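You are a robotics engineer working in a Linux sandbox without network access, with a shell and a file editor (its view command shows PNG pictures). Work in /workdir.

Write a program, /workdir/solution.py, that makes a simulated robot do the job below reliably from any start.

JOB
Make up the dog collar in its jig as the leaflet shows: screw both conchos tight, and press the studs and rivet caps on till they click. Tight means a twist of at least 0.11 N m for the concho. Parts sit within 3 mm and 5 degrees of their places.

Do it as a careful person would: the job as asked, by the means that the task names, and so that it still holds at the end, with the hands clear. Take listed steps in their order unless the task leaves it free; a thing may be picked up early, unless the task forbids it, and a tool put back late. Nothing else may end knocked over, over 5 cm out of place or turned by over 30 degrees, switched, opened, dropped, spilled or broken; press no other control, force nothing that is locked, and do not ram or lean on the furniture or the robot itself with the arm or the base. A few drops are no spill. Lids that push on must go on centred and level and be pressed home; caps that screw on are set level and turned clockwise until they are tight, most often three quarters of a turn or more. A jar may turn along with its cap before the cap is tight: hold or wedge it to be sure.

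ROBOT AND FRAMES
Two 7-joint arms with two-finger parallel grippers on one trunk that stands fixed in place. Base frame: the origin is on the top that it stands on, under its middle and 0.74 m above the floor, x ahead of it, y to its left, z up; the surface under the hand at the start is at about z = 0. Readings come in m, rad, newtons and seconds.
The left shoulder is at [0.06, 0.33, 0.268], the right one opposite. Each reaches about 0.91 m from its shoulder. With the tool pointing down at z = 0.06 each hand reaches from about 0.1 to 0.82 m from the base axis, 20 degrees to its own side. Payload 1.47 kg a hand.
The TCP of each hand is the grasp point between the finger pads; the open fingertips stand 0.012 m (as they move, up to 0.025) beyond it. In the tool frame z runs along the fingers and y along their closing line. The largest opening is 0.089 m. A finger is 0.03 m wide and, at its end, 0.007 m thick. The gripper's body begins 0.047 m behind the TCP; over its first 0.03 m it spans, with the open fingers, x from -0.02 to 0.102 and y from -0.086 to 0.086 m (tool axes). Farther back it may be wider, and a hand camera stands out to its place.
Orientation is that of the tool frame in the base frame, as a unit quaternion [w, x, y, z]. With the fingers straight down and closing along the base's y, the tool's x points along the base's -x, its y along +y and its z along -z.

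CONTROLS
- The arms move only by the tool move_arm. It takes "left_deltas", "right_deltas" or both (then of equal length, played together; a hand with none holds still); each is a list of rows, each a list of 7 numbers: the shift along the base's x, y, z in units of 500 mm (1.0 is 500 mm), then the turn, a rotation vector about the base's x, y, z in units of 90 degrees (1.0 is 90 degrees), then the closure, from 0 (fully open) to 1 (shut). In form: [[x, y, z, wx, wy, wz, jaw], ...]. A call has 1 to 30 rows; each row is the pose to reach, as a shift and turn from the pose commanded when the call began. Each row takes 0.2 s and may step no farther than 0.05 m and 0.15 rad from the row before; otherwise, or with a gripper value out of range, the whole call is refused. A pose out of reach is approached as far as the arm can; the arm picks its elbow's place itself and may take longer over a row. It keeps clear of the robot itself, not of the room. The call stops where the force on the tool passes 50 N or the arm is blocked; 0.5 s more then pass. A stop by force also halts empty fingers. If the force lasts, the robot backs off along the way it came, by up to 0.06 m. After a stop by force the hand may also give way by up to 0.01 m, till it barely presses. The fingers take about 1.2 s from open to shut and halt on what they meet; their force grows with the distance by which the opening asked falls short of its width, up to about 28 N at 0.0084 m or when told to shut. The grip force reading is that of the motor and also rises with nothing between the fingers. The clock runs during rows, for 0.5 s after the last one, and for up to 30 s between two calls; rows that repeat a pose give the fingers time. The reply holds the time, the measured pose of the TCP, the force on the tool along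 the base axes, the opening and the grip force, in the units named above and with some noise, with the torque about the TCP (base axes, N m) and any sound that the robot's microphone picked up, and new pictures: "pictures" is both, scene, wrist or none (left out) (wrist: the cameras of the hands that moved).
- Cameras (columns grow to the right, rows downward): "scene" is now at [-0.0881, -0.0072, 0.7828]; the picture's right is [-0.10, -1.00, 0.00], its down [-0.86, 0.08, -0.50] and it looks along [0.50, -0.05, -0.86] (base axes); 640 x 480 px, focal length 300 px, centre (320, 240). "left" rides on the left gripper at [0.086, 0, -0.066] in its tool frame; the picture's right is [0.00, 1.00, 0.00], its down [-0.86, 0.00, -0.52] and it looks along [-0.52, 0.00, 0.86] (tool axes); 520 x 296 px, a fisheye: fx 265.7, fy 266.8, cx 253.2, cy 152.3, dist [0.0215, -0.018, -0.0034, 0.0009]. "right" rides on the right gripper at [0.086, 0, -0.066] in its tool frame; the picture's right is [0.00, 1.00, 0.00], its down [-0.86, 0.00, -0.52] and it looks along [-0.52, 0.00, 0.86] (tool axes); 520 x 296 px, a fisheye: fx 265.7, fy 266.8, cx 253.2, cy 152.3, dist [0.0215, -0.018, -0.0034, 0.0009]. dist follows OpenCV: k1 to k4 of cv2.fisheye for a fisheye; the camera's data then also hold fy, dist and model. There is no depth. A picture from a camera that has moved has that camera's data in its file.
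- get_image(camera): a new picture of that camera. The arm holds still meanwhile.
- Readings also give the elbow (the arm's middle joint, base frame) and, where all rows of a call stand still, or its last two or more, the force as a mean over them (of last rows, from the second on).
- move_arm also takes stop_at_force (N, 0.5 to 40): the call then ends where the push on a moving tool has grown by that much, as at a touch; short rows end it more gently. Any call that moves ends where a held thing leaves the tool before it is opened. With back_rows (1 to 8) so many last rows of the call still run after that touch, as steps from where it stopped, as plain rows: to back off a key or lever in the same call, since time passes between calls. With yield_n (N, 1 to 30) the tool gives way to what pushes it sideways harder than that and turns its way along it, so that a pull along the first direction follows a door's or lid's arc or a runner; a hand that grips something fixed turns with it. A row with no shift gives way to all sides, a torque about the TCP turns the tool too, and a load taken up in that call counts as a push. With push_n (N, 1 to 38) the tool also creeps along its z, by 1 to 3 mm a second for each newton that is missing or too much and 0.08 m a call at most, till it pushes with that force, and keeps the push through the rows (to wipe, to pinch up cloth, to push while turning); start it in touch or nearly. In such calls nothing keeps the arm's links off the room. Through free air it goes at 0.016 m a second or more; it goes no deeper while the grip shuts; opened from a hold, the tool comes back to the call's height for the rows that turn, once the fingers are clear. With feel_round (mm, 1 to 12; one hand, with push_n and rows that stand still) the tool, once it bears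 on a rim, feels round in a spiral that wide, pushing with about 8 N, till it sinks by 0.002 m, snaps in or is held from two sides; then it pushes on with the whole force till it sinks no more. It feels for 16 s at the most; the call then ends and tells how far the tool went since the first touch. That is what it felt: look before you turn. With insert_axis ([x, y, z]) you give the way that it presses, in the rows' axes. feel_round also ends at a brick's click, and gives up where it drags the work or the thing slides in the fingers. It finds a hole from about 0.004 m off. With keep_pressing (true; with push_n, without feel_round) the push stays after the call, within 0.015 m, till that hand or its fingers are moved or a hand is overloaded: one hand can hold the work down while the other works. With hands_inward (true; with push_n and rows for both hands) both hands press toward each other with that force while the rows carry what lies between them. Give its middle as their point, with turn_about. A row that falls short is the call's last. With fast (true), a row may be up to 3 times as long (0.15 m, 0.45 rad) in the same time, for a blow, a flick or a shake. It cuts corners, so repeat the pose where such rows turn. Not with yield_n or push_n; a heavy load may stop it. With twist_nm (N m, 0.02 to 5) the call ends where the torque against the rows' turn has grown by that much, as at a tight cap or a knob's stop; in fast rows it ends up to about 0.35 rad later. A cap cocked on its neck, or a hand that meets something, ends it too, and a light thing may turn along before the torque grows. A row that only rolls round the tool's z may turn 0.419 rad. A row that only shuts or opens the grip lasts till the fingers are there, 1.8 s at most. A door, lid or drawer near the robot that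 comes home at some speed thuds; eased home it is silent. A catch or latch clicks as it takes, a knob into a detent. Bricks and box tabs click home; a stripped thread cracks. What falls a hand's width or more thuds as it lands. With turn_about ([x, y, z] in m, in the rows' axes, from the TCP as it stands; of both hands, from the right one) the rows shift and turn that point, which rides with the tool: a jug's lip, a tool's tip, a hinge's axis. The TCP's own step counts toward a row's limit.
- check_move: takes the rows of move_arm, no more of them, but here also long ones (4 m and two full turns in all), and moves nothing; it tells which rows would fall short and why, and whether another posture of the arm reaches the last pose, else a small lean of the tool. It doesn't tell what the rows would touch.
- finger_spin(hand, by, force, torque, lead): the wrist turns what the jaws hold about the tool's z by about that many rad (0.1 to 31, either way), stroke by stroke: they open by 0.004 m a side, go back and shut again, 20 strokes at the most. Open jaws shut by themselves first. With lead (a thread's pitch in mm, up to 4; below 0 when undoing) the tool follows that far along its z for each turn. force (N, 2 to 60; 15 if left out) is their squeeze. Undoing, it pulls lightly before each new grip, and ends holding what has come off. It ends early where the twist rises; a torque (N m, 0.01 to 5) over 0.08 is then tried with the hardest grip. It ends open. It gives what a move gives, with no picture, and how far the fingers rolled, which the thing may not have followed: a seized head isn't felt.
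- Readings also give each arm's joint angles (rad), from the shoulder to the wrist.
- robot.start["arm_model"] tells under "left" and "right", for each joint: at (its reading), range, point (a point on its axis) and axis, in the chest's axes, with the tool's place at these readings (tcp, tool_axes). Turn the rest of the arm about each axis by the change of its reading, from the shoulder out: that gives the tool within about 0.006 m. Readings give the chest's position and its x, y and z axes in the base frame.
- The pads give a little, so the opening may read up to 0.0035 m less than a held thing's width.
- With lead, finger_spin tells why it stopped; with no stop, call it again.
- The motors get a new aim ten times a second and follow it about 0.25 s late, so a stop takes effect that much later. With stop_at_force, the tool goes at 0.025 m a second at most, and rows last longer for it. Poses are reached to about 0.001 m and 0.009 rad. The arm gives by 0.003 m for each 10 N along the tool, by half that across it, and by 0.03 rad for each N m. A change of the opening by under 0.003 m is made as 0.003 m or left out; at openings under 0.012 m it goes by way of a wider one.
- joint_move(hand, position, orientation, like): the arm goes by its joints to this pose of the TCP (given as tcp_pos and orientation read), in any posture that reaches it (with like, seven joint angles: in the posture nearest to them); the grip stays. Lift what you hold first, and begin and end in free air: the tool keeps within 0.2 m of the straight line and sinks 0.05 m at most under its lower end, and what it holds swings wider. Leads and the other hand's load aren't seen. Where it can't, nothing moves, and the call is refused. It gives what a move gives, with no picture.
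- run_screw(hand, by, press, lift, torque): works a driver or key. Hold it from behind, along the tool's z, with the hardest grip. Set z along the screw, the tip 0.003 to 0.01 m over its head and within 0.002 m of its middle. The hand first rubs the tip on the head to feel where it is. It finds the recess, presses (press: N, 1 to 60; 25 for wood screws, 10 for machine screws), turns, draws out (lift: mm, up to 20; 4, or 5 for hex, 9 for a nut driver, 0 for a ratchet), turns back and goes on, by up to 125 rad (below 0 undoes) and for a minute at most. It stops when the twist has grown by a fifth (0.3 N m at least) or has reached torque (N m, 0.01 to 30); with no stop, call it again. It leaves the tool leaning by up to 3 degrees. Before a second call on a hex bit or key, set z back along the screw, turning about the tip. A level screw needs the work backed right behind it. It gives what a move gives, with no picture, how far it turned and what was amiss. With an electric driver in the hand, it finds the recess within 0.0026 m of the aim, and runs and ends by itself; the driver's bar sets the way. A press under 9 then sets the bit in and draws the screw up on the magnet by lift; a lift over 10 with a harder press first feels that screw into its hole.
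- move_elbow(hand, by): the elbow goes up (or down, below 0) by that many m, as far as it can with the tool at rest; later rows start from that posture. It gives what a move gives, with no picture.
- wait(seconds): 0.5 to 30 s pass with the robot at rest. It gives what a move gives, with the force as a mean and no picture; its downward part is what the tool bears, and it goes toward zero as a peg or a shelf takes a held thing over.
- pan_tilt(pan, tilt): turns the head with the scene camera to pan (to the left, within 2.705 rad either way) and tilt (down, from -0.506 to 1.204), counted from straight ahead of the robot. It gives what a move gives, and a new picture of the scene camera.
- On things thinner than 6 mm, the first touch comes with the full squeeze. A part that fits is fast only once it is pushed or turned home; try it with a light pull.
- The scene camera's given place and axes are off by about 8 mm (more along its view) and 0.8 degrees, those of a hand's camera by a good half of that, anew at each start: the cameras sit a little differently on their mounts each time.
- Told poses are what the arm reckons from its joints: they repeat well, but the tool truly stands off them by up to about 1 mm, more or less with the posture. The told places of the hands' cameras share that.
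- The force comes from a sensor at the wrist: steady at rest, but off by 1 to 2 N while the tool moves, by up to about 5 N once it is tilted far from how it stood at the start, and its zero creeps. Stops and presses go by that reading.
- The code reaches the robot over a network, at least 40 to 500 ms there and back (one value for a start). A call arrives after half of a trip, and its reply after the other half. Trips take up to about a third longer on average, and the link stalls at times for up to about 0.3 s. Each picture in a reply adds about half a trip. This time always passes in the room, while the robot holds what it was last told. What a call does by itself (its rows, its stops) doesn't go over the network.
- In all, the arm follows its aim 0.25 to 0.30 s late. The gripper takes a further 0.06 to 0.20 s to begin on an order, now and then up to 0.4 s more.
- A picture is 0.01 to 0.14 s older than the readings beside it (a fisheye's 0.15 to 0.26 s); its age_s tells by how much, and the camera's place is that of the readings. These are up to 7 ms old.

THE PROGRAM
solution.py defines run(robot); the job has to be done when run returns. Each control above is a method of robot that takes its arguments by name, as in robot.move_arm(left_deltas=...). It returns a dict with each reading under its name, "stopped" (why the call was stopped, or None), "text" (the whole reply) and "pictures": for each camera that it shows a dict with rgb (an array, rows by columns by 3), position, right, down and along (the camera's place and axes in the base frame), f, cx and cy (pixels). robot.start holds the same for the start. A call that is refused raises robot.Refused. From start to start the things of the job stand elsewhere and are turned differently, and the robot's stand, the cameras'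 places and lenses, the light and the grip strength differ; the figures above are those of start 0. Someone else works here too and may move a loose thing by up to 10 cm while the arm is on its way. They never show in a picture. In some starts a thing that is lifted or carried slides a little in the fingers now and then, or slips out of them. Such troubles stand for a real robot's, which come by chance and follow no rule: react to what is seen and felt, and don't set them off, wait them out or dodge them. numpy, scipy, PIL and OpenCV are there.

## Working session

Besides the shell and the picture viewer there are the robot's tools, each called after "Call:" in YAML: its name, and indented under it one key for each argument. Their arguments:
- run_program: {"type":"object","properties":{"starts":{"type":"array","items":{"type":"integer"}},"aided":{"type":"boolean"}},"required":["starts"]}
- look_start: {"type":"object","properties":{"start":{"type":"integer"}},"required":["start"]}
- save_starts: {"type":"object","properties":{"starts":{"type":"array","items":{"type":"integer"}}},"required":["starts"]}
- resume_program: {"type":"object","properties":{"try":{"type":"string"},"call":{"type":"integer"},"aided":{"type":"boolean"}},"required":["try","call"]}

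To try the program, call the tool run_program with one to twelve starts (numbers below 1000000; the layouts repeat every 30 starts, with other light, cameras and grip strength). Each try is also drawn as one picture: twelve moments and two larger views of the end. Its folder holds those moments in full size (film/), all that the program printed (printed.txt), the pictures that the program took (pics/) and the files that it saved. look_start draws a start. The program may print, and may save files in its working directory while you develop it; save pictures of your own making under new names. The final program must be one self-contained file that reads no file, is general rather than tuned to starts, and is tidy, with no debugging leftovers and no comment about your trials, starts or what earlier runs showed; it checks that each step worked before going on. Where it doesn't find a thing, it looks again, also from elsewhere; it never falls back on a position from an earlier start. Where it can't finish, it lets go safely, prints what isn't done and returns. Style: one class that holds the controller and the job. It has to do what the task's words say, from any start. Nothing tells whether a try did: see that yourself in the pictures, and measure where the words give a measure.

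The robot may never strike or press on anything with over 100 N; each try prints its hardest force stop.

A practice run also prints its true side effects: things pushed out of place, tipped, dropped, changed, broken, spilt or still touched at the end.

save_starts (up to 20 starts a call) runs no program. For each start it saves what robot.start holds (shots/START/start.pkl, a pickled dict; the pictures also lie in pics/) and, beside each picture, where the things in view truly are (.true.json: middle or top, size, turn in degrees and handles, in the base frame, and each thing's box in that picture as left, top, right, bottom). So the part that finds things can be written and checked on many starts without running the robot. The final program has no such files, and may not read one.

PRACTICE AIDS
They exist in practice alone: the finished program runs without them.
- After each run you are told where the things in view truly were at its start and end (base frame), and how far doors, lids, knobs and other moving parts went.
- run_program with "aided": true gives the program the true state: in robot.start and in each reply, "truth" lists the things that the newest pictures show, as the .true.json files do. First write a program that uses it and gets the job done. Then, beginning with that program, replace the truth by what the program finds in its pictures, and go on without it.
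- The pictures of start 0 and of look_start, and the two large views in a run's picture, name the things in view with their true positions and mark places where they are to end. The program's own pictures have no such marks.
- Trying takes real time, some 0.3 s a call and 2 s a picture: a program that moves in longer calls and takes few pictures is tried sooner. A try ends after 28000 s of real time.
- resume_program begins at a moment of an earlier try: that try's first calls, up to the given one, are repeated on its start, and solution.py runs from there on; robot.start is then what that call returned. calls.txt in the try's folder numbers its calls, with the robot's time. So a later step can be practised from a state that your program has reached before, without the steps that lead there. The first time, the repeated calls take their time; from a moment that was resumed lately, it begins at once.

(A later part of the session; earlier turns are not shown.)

```bash
cd /workdir; sed -n 1008,1380p dev/core.py
```

```text
            self.take_over(hand)
            x, y, z = self.aim[0]
            self.move([min(x, 330), y, max(z, 330)], speed=200)
        for hand in HANDS:
            self.take_over(hand)
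            self.park()
        rim, strap = rectangle(0, 0, *BOARD_SIZE, BOARD_TOP, 25), self.strap.look.rim[::3] + self.strap.rack
        for pan, tilt in self.random.normal((0, 1.1), (0.2, 0.03), (4, 2)) if self.setbacks else [(0, 1.1)]:
            self.command('pan_tilt', pan=float(pan), tilt=float(min(tilt, 1.2)))
            view = make_view(self.state['pictures']['scene'])
            yaws = np.arange(-0.3, 0.31, 0.04)
            board, plainness = find_rough(
                lambda poses: cover(view, rim, poses, 'board', 16) + cover(view, strap, poses, 'strap', 14)
                - cover(view, strap, poses, 'board', 14), np.arange(160, 520, 8), np.arange(-280, 280, 8), yaws)
            if plainness > 0.6:
                self.board = board
                self.leaflet, _ = find_rough(lambda poses: cover(view, leaflet_card().rim, poses, 'paper', 14),
                                             board[0] + np.arange(130, 400, 8), board[1] + np.arange(-240, 240, 8),
                                             yaws, pitch=-np.arctan2(265, 159))
                for flat in self.flats:
                    flat.pose = self.on_board(flat.rack)
                return
        raise RuntimeError('the jig is not to be seen')

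    def sweep(self, hand, across):
        """Pictures from the middle of the board to beyond its end on a hand's side, and one back into its lee."""
        side, views = np.sign(self.shoulder(hand)[1]), []
        for number, along in enumerate((-10, 100, 210, 320, 430, 370)):
            position = placed([across - 40 * (number % 2), side * along, 150], self.board)
            try:
                views.append(self.shoot(hand, position, self.board[3] + side * np.pi * (0.5 if number == 5 else -0.5)))
            except self.faults as setback:
                print(f'A view is left out: {setback}.')
        return views

    def survey(self):
        """Calibrate both hands' cameras on the jig, and find everything on and around it."""
        self.overview()
        plate = self.flats[1]
        racked = joined((wood(), 0), (self.strap.look, self.strap.rack), (plate.look, plate.rack))
        seen = []
        for hand in HANDS:
            side = np.sign(self.shoulder(hand)[1])
            position = placed([25, 20 * side, 150], self.board)
            x, y, _ = position - self.shoulder(hand)
            views = [self.shoot(hand, position, np.arctan2(y, x) + side * turn) for turn in (2.4, 0.8, -0.8, -2.4)]
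            views += self.sweep(hand, 70)
            for view in views:
                aim_view(view, np.zeros(6))
            self.mounts[hand], board, quality = fit_mount(racked, views[:7], self.board)
            if quality < 0.7:
                raise RuntimeError(f'the {hand} camera does not show the jig as expected')
            self.leaflet[:2] += (board - self.board)[:2]
            self.board = board
            for flat in self.flats:
                flat.pose = self.on_board(flat.rack)
            seen += [aim_view(view, self.mounts[hand]) for view in views]
        rim = placed(leaflet_card().rim[:, 0], self.leaflet)
        seen.sort(key=lambda view: -sample(view.clear, project(view, rim)).sum())
        self.leaflet, _ = fit_drawings([leaflet_card()], seen[:7], self.leaflet, [6, 14, 0, 0.015, 0, 0])
        self.find_spools(seen)
        self.take_stock(seen, placed([50, 0, 0], self.board), (240, 480))
        return True

    def find_spools(self, views):
        """Note the spools that the views show, by the rings of their tops."""
        rings = np.vstack([circle(0, 18.5, 16), circle(0, 7, 8)])
        steps, spools = np.arange(-170, 171, 3), []
        for view in views:
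            tops = lattice(view.origin[0] + steps, view.origin[1] + steps, [44])
            strength = scan(lambda batch: match(view, rings + batch[:, None, None], 1 / len(rings), None, 1.2)[0], tops)
            view.cache.clear()
            for top in tops[peaks(strength.reshape(len(steps), -1), 0.55, 9).ravel()]:
                if beside(top, placed_prisms(FIXTURES, self.board)[0]) > 15 and all(
                        apart(top, spool.centre) > 25 for spool in spools):
                    showing = self.showing(views, top, self.fixed_obstacles(), 65)
                    spool = fit_part('spool', showing, top, 2, np.zeros(1), 1)
                    if spool.quality > 0.75:
                        spools.append(spool)
        self.spools = spools + [old for old in self.spools if all(apart(old.centre, new.centre) > 45 for new in spools)]

    @staticmethod
    def showing(views, point, prisms, reach):
        """Close-ups from the nearest views that show a point."""
        views = sorted(views, key=lambda view: np.linalg.norm(view.origin - point))
        views = [view for view in views if in_sight(view, point[None], prisms)[0]][:5] or views[:1]
        return [closeup(view, point, reach) for view in views]

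    def take_stock(self, views, middle, reach, least=0.17):
        """Replace what is known of the small parts in a rectangle by what the views show there."""
        self.parts = [part for part in self.parts if (np.abs(part.centre - middle)[:2] > reach).any()]
        prisms = self.obstacles(bench=False)
        xs, ys = (middle[axis] + np.arange(-reach[axis] - 30, reach[axis] + 30, 1.5) for axis in (0, 1))
        plan = lattice(xs, ys, [7]).reshape(len(xs), len(ys), 3)
        board, collar = placed_prisms(FIXTURES[:2], self.board)
        on_strap = beside(plan, placed_prisms(self.strap.prisms, self.strap.pose)[0]) < -2
        plan[..., 2] += np.where(on_strap, self.strap.pose[2], BOARD_TOP * (beside(plan, board) < 0))
        within = (np.abs(plan - middle)[..., :2] <= np.add(reach, 4)).all(-1) & (on_strap | (beside(plan, collar) > 2))
        shines = [sample(glints(view), project(view, plan + 11 * UP)) for view in views]
        agreed = sum(shine > 0.15 for shine in shines) > 1
        spots = []
        for view, shine in zip(views, shines):
            pixels, near = project(view, plan), within & (np.linalg.norm(plan - view.origin, axis=-1) < 330)
            cues = [('stud', 0.14 * shine * agreed, 0.03)]
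            for kind in ('cap', 'concho', 'stud'):
                alike = sample(likeness(view, kind), pixels)
                solid = cv2.morphologyEx(alike, cv2.MORPH_OPEN, np.ones((4, 4)), anchor=(1, 1))
                cues.append((kind, smooth(solid, 0.42 * PROFILES[kind][1][1]) - smooth(alike, 13), 0.14))
            for kind, strength, threshold in cues:
                found = near & peaks(strength, threshold, 7)
                if found.any():
                    found[found] = (in_sight(view, plan[found], prisms)
                                    & (clearance(plan[found][:, None] - 5 * UP, 0, prisms) > 3.5))
                    spots += [(*spot, kind, view) for spot in zip(strength[found], plan[found])]
            view.cache.clear()
        tried = []
        for _, point, kind, view in sorted(spots, key=lambda spot: -spot[0]):
            unsure = [part for part in self.parts if part.quality < (0.3 if part.kind == kind else 0.45)]
            prisms = self.obstacles(*unsure, bench=False)
            if (all(apart(point, other) > 5 for other, sort in tried if sort == kind)
                    and in_sight(view, point[None], prisms)[0]):
                tried.append((point, kind))
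                self.try_part(kind, self.showing(views, point, prisms, 36), point, least)

    def try_part(self, kind, views, point, least):
        """Note a part of a kind near a point if it fits the views, and fits better than what was seen there.

        It can't lie inside another thing, and the brass plate must not pass for a brass cap.
        """
        prisms, plate = self.obstacles(*self.parts, bench=False), self.flats[1]
        floors = grounds(point, prisms)
        part = fit_part(kind, views, point, 4, floors)
        if part.quality > 0.12 and apart(part.centre, point) > 4:
            part = max(part, fit_part(kind, views, part.centre, 2, floors), key=merit)
        least += 0.27 * (kind == 'cap' and beside(part.centre, placed_prisms(plate.prisms, plate.pose)[0]) < 6)
        rivals = [min(beside(part.centre, footprint(other)), beside(other.centre, footprint(part))) < 3
                  for other in self.parts]
        if (part.quality > least and clearance(part.centre[None], 0, prisms) > 1
                and all(merit(part) > merit(other) for other in compress(self.parts, rivals))):
            self.parts = [*compress(self.parts, np.logical_not(rivals)), part]

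    def examine(self, part):
        """Look closely at a part, wherever it is now, until its pose is plain."""
        place, views = part.centre, []
        for count in (3, 1, 1):
            views = self.look_at(place, count, views)
            if self.setbacks:
                self.find_spools(views)
            self.take_stock(views, place, (45, 45))
            found = [other for other in self.parts if other.kind == part.kind and apart(other.centre, place) < 45]
            if not found:
                self.take_stock(self.look_at(place, 3, height=150), place, (140, 140))
                raise RuntimeError(f'the {part.kind} is not where it was expected')
            part = min(found, key=lambda other: apart(other.centre, place))
            if part.doubt < 0.72 and part.quality > 0.3 and apart(part.centre, place) < 25:
                break
            place = part.centre
        return part

    def register(self, views):
        """Find the board anew in views taken near the collar."""
        if self.strap.done:
            models = [joined((wood(), 0), (drawing('bright', self.strap.look.rim, 1.7), self.strap.seat))]
        else:
            models = [wood(), drawing('red', rectangle(COLLAR[0], -25, 19, 250, 16.5, 10), 4)]
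        for spread in (1, 5):
            board, quality = fit_drawings(models, views, self.board, np.array([1.5, 1.5, 0.6, 0.005, 0, 0]) * spread)
            if quality > 0.5:
                self.board = board * [1, 1, 0, 1, 0, 0]
                for flat in self.flats:
                    if flat.done:
                        flat.pose = self.on_board(flat.seat)
                return
        raise RuntimeError('the jig is not where it was')

    def find_flat(self, flat):
        """Search for a flat part around where it was last, and look at it from three sides."""
        others = np.array([other.pose for other in self.flats if other is not flat])
        steps, turns = np.arange(-130, 131, 4), np.unique(np.arange(-16, 16) * 4 * flat.sway[3])
        for _ in range(2):
            views = self.look_at(flat.pose[:3], 2, height=150)
            flat.pose, _ = find_rough(
                lambda poses: sum(cover(view, flat.look.rim[::3], poses, flat.name, 6) for view in views)
                * (apart(poses[:, None], others).min(1) > 12),
                flat.pose[0] + steps, flat.pose[1] + steps, flat.pose[3] + turns, z=20)
            views += self.look_at(flat.pose[:3], 3)
            flat.pose, quality = fit_fallen(flat, views, flat.pose, self.obstacles(flat))
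            if quality > 0.7:
                return views
        raise RuntimeError(f'the {flat.name} is not to be seen')

    # Holding

    def close_on(self, position, axes, width, opening, touch=False):
        """Come down round a thing, if need be till the fingertips touch its support, and shut the fingers on it."""
        self.clicked = False
        self.move(position + HOVER, axes, opening, hold=6)
        self.lower(position + 13 * UP, hold=2)
        self.steer(position - 1.2 * touch * UP, axes, speed=15, hold=1, stop_at_force=7)
        if self.pose()[0][2] > position[2] + 2.5:
            raise RuntimeError('the fingers met something on their way down')
        for squeeze in [width - 6] * touch + [0]:
            self.move(opening=squeeze)
            if not -4 < self.width() - width < 3:
                self.move(opening=opening, hold=2)
                raise RuntimeError('the fingers did not close on the part as planned')

    def let_go(self):
        """Open the fingers a little; what they held is taken to lie below them."""
        grip, self.grip = self.grip, None
        position, axes = self.pose()
        centre = position + axes @ grip.centre
        floor = grounds(centre, self.fixed_obstacles())[-1]
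        if hasattr(grip.thing, 'kind'):
            grip.thing.centre, grip.thing.axis = at_height(centre, floor + 8), axes @ grip.axis
        else:
            turned = Rotation.from_matrix(axes @ grip.frame).as_euler('ZXY')
            grip.thing.pose = np.r_[centre[:2], min(centre[2] - 2.5, floor + 10), turned[0], 0, 0]
        self.move(opening=grip.width + grip.margin, hold=3)

    def feel_onto(self, position, axes, above, entered):
        """Lower what is held over its post, trying round about until the TCP gets below a height.

        A part that has clicked, or that pulls when it is lifted, is on its post as well.
        """
        idle = self.force()[2]
        for x, y in SEARCH:
            target = position + axes @ [x, y, 0]
            if not self.steer(at_height(target, above), axes, speed=25, stop_at_force=6):
                raise RuntimeError('something is in the way over the post')
            self.steer(target, axes, speed=5, stop_at_force=4.5)
            landed = self.aim[0]
            if self.pose()[0][2] < entered or self.clicked:
                return True
            self.move(at_height(landed, max(above, landed[2] + 2)), hold=2)
            if self.force()[2] < idle - 1.3:
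                self.move(landed, speed=10, stop_at_force=6)
                return True
        return False

    # Flat parts

    def plan_flat(self, flat):
        """The best grip on a flat part: one that takes it to its seat, or else one that frees it from a lean."""
        way, hold, aside, margin, tilt, turn = lattice(
            np.arange(len(flat.grips)), np.arange(len(HOLDS)), [0, -1.5, 1.5], [9, 5], [1, 0], flat.turns).T
        heading, span, along = flat.grips[way.astype(int)].T
        offset, sink, lean = HOLDS[hold.astype(int)].T
        axes = frame(flat.pose * np.c_[np.ones((len(tilt), 4)), tilt, tilt]) @ tool_axes(heading, lean)
        frames = axes.swapaxes(1, 2) @ frame(flat.pose)
        skew = np.abs(frames[:, 1, 2])
        width = span * np.sqrt(1 - skew ** 2) + flat.thickness * skew
        pads = np.c_[offset, aside, fingertip(width) - sink - skew * span / 2 + (15 - np.abs(offset)) * np.abs(lean)]
        centres = pads - (frames @ np.c_[0 * along, along, 0 * along - flat.thickness][..., None])[..., 0]
        positions = flat.pose[:3] - (axes @ centres[..., None])[..., 0]
        seats = self.on_board(flat.seat) + np.outer(turn, np.eye(6)[3])
        seat_axes = frame(seats) @ frames.swapaxes(1, 2)
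        targets = seats[:, :3] - (seat_axes @ centres[..., None])[..., 0] + np.outer(np.maximum(sink, 0) + 1, UP)
        prisms = self.obstacles(flat)
        gap = np.minimum(hand_gap(positions, axes, width + margin, prisms), hand_gap(positions, axes, width, prisms))
        seat_gap = np.where(skew < 0.07, hand_gap(targets, seat_axes, width + 7, prisms), 0)
        swivel = np.abs(np.angle(np.exp(1j * (seats[:, 3] - flat.pose[3]))))
        cost = (2 * (2.5 - sink) + 0.4 * (9 - margin) + 2 * np.maximum(4 - gap, 0) + 2 * np.maximum(4 - seat_gap, 0)
                + swivel + 0.04 * np.abs(along - flat.grips[0, 2]) + 0.4 * np.abs(offset) + np.abs(aside) + 10 * skew
                + 0.2 * (1 - tilt) + 10 * (seat_gap < 1) + 20 * np.maximum(1 - gap, 0) + 0.2 * np.abs(lean) * span)
        likely = np.argsort(np.where(gap > 0.2, cost, np.inf))[:min(400, np.sum(gap > 0.2))]
        hand, best, posture = self.choose(positions[likely], axes[likely], {
            hand: cost[likely] + np.minimum(2 * self.postures(hand, targets[likely], seat_axes[likely])[1], 30)
            for hand in HANDS})
        best = likely[best]
        grip = SimpleNamespace(thing=flat, width=width[best], margin=margin[best], sink=sink[best], turn=turn[best],
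                               heading=heading[best], lean=lean[best], centre=centres[best], frame=frames[best],
                               direct=seat_gap[best] >= 1)
        grip.load = grip.centre + (flat.look.rim[:, 0] - flat.thickness * UP) @ grip.frame.T
        return hand, posture, grip

    def take_flat(self, flat):
        hand, posture, grip = self.plan_flat(flat)

        def tool_pose():
            axes = frame(flat.pose) @ grip.frame.T
            return flat.pose[:3] - axes @ grip.centre, axes

        position, axes = tool_pose()
        self.travel(hand, position + HOVER, axes, posture)
        view = self.photograph(opening=FULL_OPENING)
        pose, quality = fit_drawings([flat.look], [view], flat.pose, flat.sway * [1.5, 1.5, 0, 1, 0, 0])
        if quality < 0.6:
            raise RuntimeError(f'the {flat.name} has been moved')
        flat.pose = pose
        position, axes = tool_pose()
        self.close_on(position, axes, grip.width, grip.width + grip.margin, touch=bool(grip.lean))
        grip.centre = (flat.pose[:3] - self.pose()[0]) @ axes * [1, 0, 1]
        self.grip = grip
        self.move(position + 8 * UP, speed=30)
        self.move(position + max(48 - flat.pose[2], 20) * UP)

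    def rest_flat(self):
        """Put the held flat part down to lie level: the strap on its rests, any other on a free spot."""
        grip, flat, prisms = self.grip, self.grip.thing, self.obstacles()
        if flat is self.strap:
            places = lattice([flat.rack[0]], [0, -20, 20], [flat.rack[2] - flat.thickness], flat.turns)
        else:
            places = lattice(np.arange(20, 81, 10), np.arange(-200, 201, 20), [BOARD_TOP], np.arange(4) * np.pi / 2)
        poses = np.c_[placed(places[:, :3], self.board), places[:, 3] + self.board[3], np.zeros((len(places), 2))]
        axes = tool_axes(poses[:, 3] + grip.heading, grip.lean)
        positions = poses[:, :3] - axes @ grip.centre * [1, 1, 0] + finger_corner(grip.width, grip.lean) * UP
        higher = prisms[prisms[:, 6] > poses[0, 2] + 1]
        room = np.minimum(clearance(placed(flat.look.rim[:, 0], poses), 0, higher),
                          hand_gap(positions, axes, grip.width + 12, higher))
        swivel = Rotation.from_matrix(axes @ self.aim[1].T).magnitude()
        cost = np.where(room > 0, 0.3 * np.maximum(20 - room, 0) + swivel + 0.01 * np.abs(places[:, 1]), np.inf)
        hand, best, posture = self.choose(positions, axes, {self.hand: cost})
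        self.travel(hand, positions[best] + 36 * UP, axes[best], posture)
        self.move(positions[best] + 16 * UP, speed=50, stop_at_force=5)
        self.move(positions[best] + 0.5 * UP, speed=10, stop_at_force=4)
        grip.margin = 8
        self.let_go()
        self.move(positions[best] + 50 * UP)

    def seat_flat(self, flat):
        """Carry the held flat part over its posts and let it down."""
        grip, hand = self.grip, self.hand

        def tool_pose():
            seat = self.on_board(flat.seat) + grip.turn * np.eye(6)[3]
            axes = frame(seat) @ grip.frame.T
            return seat[:3] - axes @ grip.centre, axes

        rise = max(tip for _, _, tip in POSTS) - (flat.seat[2] - flat.thickness)
        position, axes = tool_pose()
        hover = position + (rise + 16) * UP + frame(self.board) @ [45 * (flat is self.strap), 0, 0]
        self.travel(hand, hover, axes, self.choose(hover[None], axes[None], {hand: 0})[2])
        for attempt in range(3):
            view = self.photograph(hover)
            guess = np.r_[view.tcp + view.tool @ grip.centre,
                          Rotation.from_matrix(view.tool @ grip.frame).as_euler('ZXY')]
            spread = {'strap': [1.2, 1.2, 0.4, 0.008, 0.015, 0], 'rosette': [1.2, 1.2, 0, 0, 0, 0]}
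            spread = spread.get(flat.name, [1.2, 1.2, 0, 0.02, 0, 0]) + attempt * np.eye(6)[2]
            pose, quality = fit_drawings([flat.look], [view], guess, spread)
            if quality > 0.5:
                grip.centre, grip.frame = (pose[:3] - view.tcp) @ view.tool, view.tool.T @ frame(pose)
            blank(view, placed(flat.look.rim[:, 0], pose))
            self.register([view])
            position, axes = tool_pose()
            axes = axes @ view.tool.T @ self.aim[1]
            self.move(at_height(position, hover[2]), axes)
            release = position + (max(grip.sink, 0) + 1) * UP
            if self.feel_onto(release, axes, position[2] + rise + 2, release[2] + 1.5):
                self.let_go()
                self.rise(position[2] + 50)
                return
        raise RuntimeError(f'the {flat.name} does not go over the posts')

    def is_seated(self, flat):
        seat = self.on_board(flat.seat)
        ends = placed(flat.look.rim[:, 0], flat.pose)
        turn = np.abs(np.angle(np.exp(1j * (flat.pose[3] - seat[3] - np.array(flat.turns))))).min()
        return (apart(flat.pose, seat) < 2.5 and flat.pose[2] < seat[2] + 2 and ends[:, 2].max() < seat[2] + 4
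                and (flat.name == 'rosette' or turn < (0.012 if flat is self.strap else 0.08)))

    def lay(self, flat):
        """One go at laying a flat part; tells whether it is seated."""
        if self.setbacks:
            self.register(self.find_flat(flat))
        if not self.is_seated(flat):
            self.take_flat(flat)
            if not self.grip.direct:
                raise RuntimeError(f'the {flat.name} needs another grip')
            self.seat_flat(flat)
            views = self.look_at(flat.pose[:3], 2)
            flat.pose, quality = fit_drawings([flat.look], views, flat.pose, flat.sway * [2.5, 2.5, 2.5, 2, 1, 0.6])
            self.register(views)
```

```bash
cd /workdir; sed -n 1380,1715p dev/core.py
```

```text
            self.register(views)
            if quality < 0.7 or not self.is_seated(flat):
                raise RuntimeError(f'the {flat.name} is not seated')
        flat.done = True
        return True

    # Turned parts

    def post_poses(self, post, centre, width):
        """Poses of the TCP that hold an upright part, with this middle in the tool frame, home on a post."""
        headings = self.board[3] + np.arange(24) * np.pi / 12
        axes = tool_axes(headings)
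        middle = placed(at_height(post.place, post.seat - PROFILES[post.kind][0][0] + 1), self.board)
        positions = middle - axes @ centre
        gap = hand_gap(positions, axes, width + 8, self.obstacles())
        return positions, axes, np.where(gap > 1.5, np.maximum(4.5 - gap, 0) + 2 * np.abs(np.cos(headings)), np.inf)

    def plan_part(self, part, post):
        """The best grip on a turned part: one that takes it to the post, or else one that sets it upright."""
        tilt, yaw = np.degrees(np.arccos(part.axis[2])), np.arctan2(part.axis[1], part.axis[0])
        upright = tilt < 14
        axis = UP if upright else part.axis
        headings = np.arange(0, 360, 15) if upright or tilt > 172 else [0, 180, 15, -15, 165, 195, 30, -30, 90, -90]
        leans = [0, -12, 12] if upright else [-20, -15, -10, -5, 0, 5, 10, 20, 30]
        heading, lean, offset, depth, margin = lattice(
            yaw + np.radians(headings), np.radians(leans), [-12, -9, -4, 0, 4, 9, 12], [3, 4.5, 6, 9], [9, 5]).T
        axes = tool_axes(heading, lean)
        closing = axes[:, :, 1]
        skew = np.abs(closing @ axis)
        by_ends = skew > 0.7
        (bottom, _), (_, radius), (shoulder, _) = np.array(PROFILES[part.kind])[:3, :2]
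        near, far = extent(part.kind, axis, closing), extent(part.kind, axis, -closing)
        width = np.where(by_ends, near + far, 2 * radius)
        band = np.where(by_ends, 0, (bottom + shoulder) / 2)
        point = part.centre + np.outer(band, axis) + closing * (by_ends * (near - far) / 2)[:, None]
        floor = part.centre[2] - extent(part.kind, axis, -UP)
        depth = np.minimum(depth, (point[:, 2] - floor - 1 - 15 * np.abs(np.sin(lean)) - offset * np.sin(lean))
                           / np.cos(lean))
        pad = np.c_[offset, 0 * offset, fingertip(width) - depth]
        positions = point - (axes @ pad[..., None])[..., 0]
        held = np.where(by_ends[:, None], axis @ axes, unit(axis @ axes * [1, 0, 1]))
        centres = pad - held * band[:, None]
        line = pad[:, None] + held[:, None] * np.linspace(-0.5, 0.5, 7)[:, None] * (shoulder - bottom)
        inset = np.minimum(15 - np.abs(line[..., 0]), fingertip(width)[:, None] - line[..., 2])
        hold = np.clip(inset / 4, 0, 1).mean(1)
        shift = band * (closing @ axis)
        opening = np.where(by_ends, width, 2 * np.maximum(near - shift, far + shift)) + margin
        prisms = self.obstacles(part)
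        gap = np.minimum(hand_gap(positions, axes, opening, prisms), hand_gap(positions, axes, width, prisms))
        cost = (8 * (1 - hold) + 3 * np.maximum(4.5 - gap, 0) + 0.4 * (9 - margin) + 2 * np.abs(lean)
                + np.where(by_ends, 6 + 12 * abs(axis[2]), 14 * skew) + 0.05 * np.abs(offset))
        cost[(gap < 1.2) | (hold < 0.25)] = np.inf
        staged = 8 + landing(part.kind, centres[:, None], held[:, None], width[:, None], LEANS)[1].min(1)
        targets, target_axes, hindrance = self.post_poses(post, [0, 0, fingertip(2 * radius) + bottom + 1], 2 * radius)
        delivery = {hand: np.min(hindrance + 2 * self.postures(hand, targets, target_axes)[1]) for hand in HANDS}
        staged += min(*delivery.values(), 60)
        direct = {hand: upright & (lean == 0) & (np.abs(offset) < 10) & (delivery[hand] < staged) for hand in HANDS}
        costs = {hand: cost + np.where(direct[hand], delivery[hand], staged) for hand in HANDS}
        hand, best, posture = self.choose(positions, axes, costs)
        grip = SimpleNamespace(thing=part, width=width[best], margin=margin[best], opening=opening[best],
                               centre=centres[best], axis=held[best], load=centres[[best]], direct=direct[hand][best],
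                               offset=positions[best] - part.centre, axes=axes[best])
        return hand, posture, grip

    def take_part(self, part, post):
        hand, posture, grip = self.plan_part(part, post)
        self.travel(hand, part.centre + grip.offset + HOVER, grip.axes, posture)
        view = self.photograph(opening=FULL_OPENING)
        pose = np.r_[part.centre, part.axis]
        pose = climb(lambda poses: part_match(part.kind, [view], poses, 0.5)[0] - 2 * apart(poses, pose) ** 2,
                     pose, [0.7, 0.7, 0, 0, 0, 0], 6, 50)
        if part_match(part.kind, [view], pose[None], 0.5)[1][0] < 0.25:
            raise RuntimeError(f'the {part.kind} has been moved')
        position = pose[:3] + grip.offset
        self.close_on(position, grip.axes, grip.width, grip.opening)
        grip.centre = grip.centre + (position - self.pose()[0]) @ grip.axes * [1, 0, 1]
        self.grip = grip
        self.move(position + HOVER, speed=80)

    def nudge(self, part):
        """Draw a part that defies the fingers into the open, with a shut fingertip on its top."""
        prisms = self.obstacles(part)
        surface = skin(part, 0, 1)
        top = surface[surface[:, 2] > surface[:, 2].max() - 0.3].mean(0)
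        heading, bearing, x, y = lattice(*[np.arange(16) * np.pi / 8] * 2, [-10, 0, 10], [-3, 0, 3]).T
        axes, ways = tool_axes(heading), tilted(np.pi / 2, bearing)
        starts = top + (axes @ np.c_[x, y, 0 * x - fingertip(0)][..., None])[..., 0]
        gap = np.min([hand_gap(starts + length * ways - 0.7 * UP, axes, 0, prisms) for length in (0, 12, 24)], 0)
        higher = prisms[prisms[:, 6] > surface[:, 2].min() + 2]
        room = sum(np.minimum(clearance((at_height(top, 0) + length * ways)[:, None], 0, higher), 25)
                   for length in (5, 15, 25))
        cost = (0.3 * (75 - room) + 4 * np.abs(ways @ part.axis) + 0.2 * np.sum((starts - top) * ways, 1)
                + np.maximum(4 - gap, 0) + 0.02 * apart(top + 30 * ways, self.board))
        hand, best, posture = self.choose(starts, axes, dict.fromkeys(HANDS, np.where(gap > 1.2, cost, np.inf)))
        self.travel(hand, starts[best] + HOVER, axes[best], posture)
        self.move(opening=0, hold=7)
        self.lower(starts[best] + 7 * UP, hold=1)
        self.steer(starts[best] - 3 * UP, speed=8, stop_at_force=3)
        self.move(self.aim[0] - self.give() @ (2.5 * UP), hold=1)
        self.move(self.aim[0] + 24 * ways[best], speed=10, hold=2, stop_at_force=8)
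        self.move(self.aim[0] + HOVER, speed=50)
        part.centre = part.centre + 10 * ways[best]

    def set_down(self):
        """Put the held turned part on a free spot of the board, as nearly upright as it gets."""
        grip, prisms = self.grip, self.obstacles()
        spots = placed(lattice(np.arange(-13, 96, 12), np.arange(-200, 201, 16), [BOARD_TOP]), self.board)
        room = clearance(spots[:, None], 0, prisms[prisms[:, 6] > spots[0, 2] + 2])
        roomy = np.argsort(0.01 * apart(spots, self.aim[0]) - np.minimum(room, 32) + 0.02 * np.abs(spots[:, 1]))[:40]
        heights, badness = landing(grip.thing.kind, grip.centre, grip.axis, grip.width, LEANS)
        spot, lean, heading = lattice(roomy, np.argsort(badness)[:6], np.arange(24) * np.pi / 12).T
        spot, lean = spot.astype(int), lean.astype(int)
        axes = tool_axes(heading, LEANS[lean])
        positions = (spots[spot] - axes @ grip.centre) * [1, 1, 0] + np.outer(spots[spot, 2] + heights[lean], UP)
        gap = hand_gap(positions, axes, grip.width + 12, prisms[np.abs(prisms[:, 6] - spots[0, 2]) > 1])
        cost = (badness[lean] + 0.25 * np.maximum(32 - room[spot], 0) + 0.5 * np.maximum(10 - gap, 0)
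                + 0.003 * apart(positions, self.aim[0]))
        cost[(gap < 4) | (room[spot] < 16)] = np.inf
        hand, best, posture = self.choose(positions, axes, {self.hand: cost})
        self.travel(hand, positions[best] + 35 * UP, axes[best], posture)
        self.lower(positions[best] + 7 * UP, hold=1)
        error = np.clip(self.aim[0] - self.pose()[0], -1, 1)
        self.move(positions[best] + error, speed=10, hold=1, stop_at_force=8)
        grip.margin = 12
        self.let_go()
        self.move(positions[best] + 45 * UP, speed=80)

    def put_on(self, post):
        """Carry the held upright part to its post and slip it on."""
        grip, kind = self.grip, post.kind
        positions, axes, cost = self.post_poses(post, grip.centre, grip.width)
        hand, best, posture = self.choose(positions, axes, {self.hand: cost})
        axes, half = axes[best], -PROFILES[kind][0][0]
        hover = positions[best] + 26 * UP
        self.travel(hand, hover, axes, posture)
        for _ in range(2):
            view = self.photograph(hover)
            self.register([view])
            tip = placed(post.place, self.board)
            grip.centre = at_height(grip.centre, self.gauge(tip + half * UP - axes @ grip.centre) - tip[2] - half)

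            def poses(changes):
                return np.c_[view.tcp + (grip.centre + changes * [1, 0, 0]) @ view.tool.T,
                             -tilted(changes[:, 1], 0) @ view.tool.T]

            change = climb(lambda changes: part_match(kind, [view], poses(changes), 0.5)[0]
                           - 2 * changes[:, 0] ** 2 - 100 * changes[:, 1] ** 2, np.zeros(3), [1, 0.05, 0], 6, 50)
            grip.centre = grip.centre + change * [1, 0, 0]
            touch = tip + half * UP - axes @ grip.centre
            depth = tip[2] - post.seat - 0.5
            if self.feel_onto(touch - depth * UP, axes, touch[2] + 2, touch[2] - 1.5):
                post.axis = self.pose()[0] + axes @ grip.centre
                post.covered = True
                self.parts = [part for part in self.parts if part is not grip.thing]
                self.let_go()
                return
        raise RuntimeError(f'the {kind} does not go onto its post')

    def gauge(self, expected):
        """The TCP's height at which the held part, which may have slid, meets the post's tip beside its bore."""
        aside = expected + 4.7 * self.aim[1][:, 1]
        self.move(aside + 9 * UP)
        if self.steer(aside - 2 * UP, speed=8, stop_at_force=3):
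            raise RuntimeError('the post is not to be felt')
        height = self.pose()[0][2]
        self.move(at_height(self.aim[0], height + 2.5), hold=1)
        return height

    def press(self, post):
        """Press a stud or cap down with a shut fingertip until it clicks.

        The arm yields sideways under an upright load and would tilt the part, so each step allows for that.
        """
        def tip():
            position, axes = self.pose()
            return position + fingertip(0) * axes[:, 2]

        top = at_height(post.axis, post.seat - 2 * PROFILES[post.kind][0][0] + fingertip(0))
        self.move(top + 16 * UP)
        top += 3.5 * self.aim[1][:, 1]
        self.move(top + 9 * UP, opening=0, hold=6)
        idle = self.force()
        post.covered = not self.steer(top - 3 * UP, speed=10, stop_at_force=4)
        touch = tip()
        for push in (5, 9, 13, 17, 21, 25, 29, 33, 37, 39, 0) * post.covered:
            if not (self.clicked and push):
                excess = self.force() - idle - push * UP
                self.move(self.aim[0] + self.give() @ excess + at_height(touch - tip(), 0), speed=15, hold=2)
        self.move(at_height(self.aim[0], top[2] + 30))
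        return self.clicked

    def screw(self, post):
        """Turn a concho down until it takes the twist asked for."""
        middle = at_height(post.axis, post.seat + 4.5 + fingertip(25))
        tight = False
        for _ in range(5):
            self.lower(middle + 3 * UP, opening=34, hold=3)
            self.steer(middle, speed=20, hold=1, stop_at_force=7)
            self.move(opening=0)
            post.covered = abs(self.width() - 25) < 3
            if post.covered:
                self.command('finger_spin', hand=self.hand, by=14, force=20, torque=TIGHT, lead=0.5)
                self.take_over(self.hand)
                tight = 'torque asked for' in self.state['text']
            if tight or not post.covered:
                break
        self.move(opening=max(self.width(), 34), hold=4)
        self.move(self.aim[0] + 40 * UP)
        return tight

    def return_to(self, post):
        """Bring the open fingers back over a part that stands on its post."""
        self.register(self.look_at(placed(post.place, self.board), 2))
        post.axis = placed(post.place, self.board)
        positions, axes, cost = self.post_poses(post, [0, 0, fingertip(25)], 25)
        hand, best, posture = self.choose(positions + 30 * UP, axes, dict.fromkeys(HANDS, cost))
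        self.travel(hand, positions[best] + 30 * UP, axes[best], posture)
        self.move(opening=34, hold=4)

    def failures(self, part):
        """How often the taking of a part has failed where this one lies."""
        return sum(apart(part.centre, place) < 10 for place in self.troubles)

    def next_part(self, kind):
        """The part of a kind that promises the least trouble.

        If none is known, the bench is searched anew, and then faint likenesses are followed up too.
        """
        views = []
        for across, least in ((None, None), (30, 0.17), (130, 0.11)):
            if across:
                views += [view for hand in HANDS for view in self.sweep(hand, across)]
                self.take_stock(views, placed([50, 0, 0], self.board), (280, 480), least)
            parts = [part for part in self.parts if part.kind == kind]
            if parts:
                return min(parts, key=lambda part: 250 * self.failures(part) + 200 * (part.axis[2] < 0.9)
                           + 3000 * max(0.3 - part.quality, 0) + apart(part.centre, self.aim[0]))
        raise RuntimeError(f'no {kind} is to be seen')

    def fetch(self, part, post):
        """Take up a part, or every few failures shift it instead; tells whether it is held."""
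        self.troubles.append(part.centre)
        part = self.examine(part)
        if self.failures(part) % 3 == 0 < self.failures(part):
            self.nudge(part)
            return False
        self.take_part(part, post)
        self.troubles.pop()
        return True

    def make_room(self, post):
        """One go at clearing loose parts away from a post; tells whether there is none to clear."""
        strays = [part for part in self.parts
                  if apart(part.centre, placed(post.place, self.board)) < 45 and self.failures(part) < 5]
        if strays and self.fetch(strays[0], post):
            self.set_down()
        return not strays

    def fasten(self, post):
        """One go at a post's stud, cap or concho; tells whether it is fast."""
        if not self.make_room(post):
            return False
        if post.covered:
            self.return_to(post)
        else:
            if not self.fetch(self.next_part(post.kind), post):
                return False
            if not self.grip.direct:
                self.set_down()
                return False
            self.put_on(post)
        post.done = self.screw(post) if post.kind == 'concho' else self.press(post)
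        if not post.covered:
            self.take_stock(self.look_at(post.axis, 3, height=110), post.axis, (90, 90))
        if not post.done:
            raise RuntimeError(f'the {post.name} is not fast')
        return True

    # The job

    def attempt(self, step, *things):
        """One go at a step; tells whether it reported success."""
        try:
            return step(*things)
        except self.faults as setback:
            print(f'Setback: {setback}.')
            self.setbacks += 1
            return False

    def recover(self):
        """Put down whatever is held, on a free spot or else where it is, and lift the hand clear."""
        for _ in range(3):
            if self.grip:
                self.rise(80)
                self.attempt(self.set_down if hasattr(self.grip.thing, 'kind') else self.rest_flat)
        if self.grip:
            self.move(at_height(self.aim[0], 20), speed=25, stop_at_force=5)
            self.let_go()
        if self.hand:
            self.rise(85)

    def persist(self, step, *things, goes=10):
        """Repeat a step until it reports success."""
        self.setbacks = 0
        for _ in range(goes):
            if self.state['time'] > TIME_ALLOWED:
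                break
            if self.attempt(step, *things):
                return True
            self.attempt(self.recover)
        return False

    def work(self):
        """The steps in the leaflet's order, then once more those that failed or had no footing."""
        if not (self.persist(self.survey, goes=3) and self.persist(self.lay, self.strap, goes=20)):
            return
        for post in 2 * sorted(self.posts, key=lambda post: post.letter):
            if not post.done:
                under = [flat for flat in self.flats[1:] if post.letter != 'D' and apart(flat.seat, post.place) < 30]
                self.persist(self.make_room, post)
                if all(flat.done or self.persist(self.lay, flat) for flat in under):
                    self.persist(self.fasten, post, goes=16)

    def run(self):
        self.work()
        if self.hand:
            self.attempt(self.rise, 100)
            self.attempt(self.park)
        missing = [thing.name for thing in self.flats + self.posts if not thing.done]
        print('Not done: ' + ', '.join(missing) + '.' if missing else 'The collar is made up.')


def run(robot):
    CollarMaker(robot).run()
```

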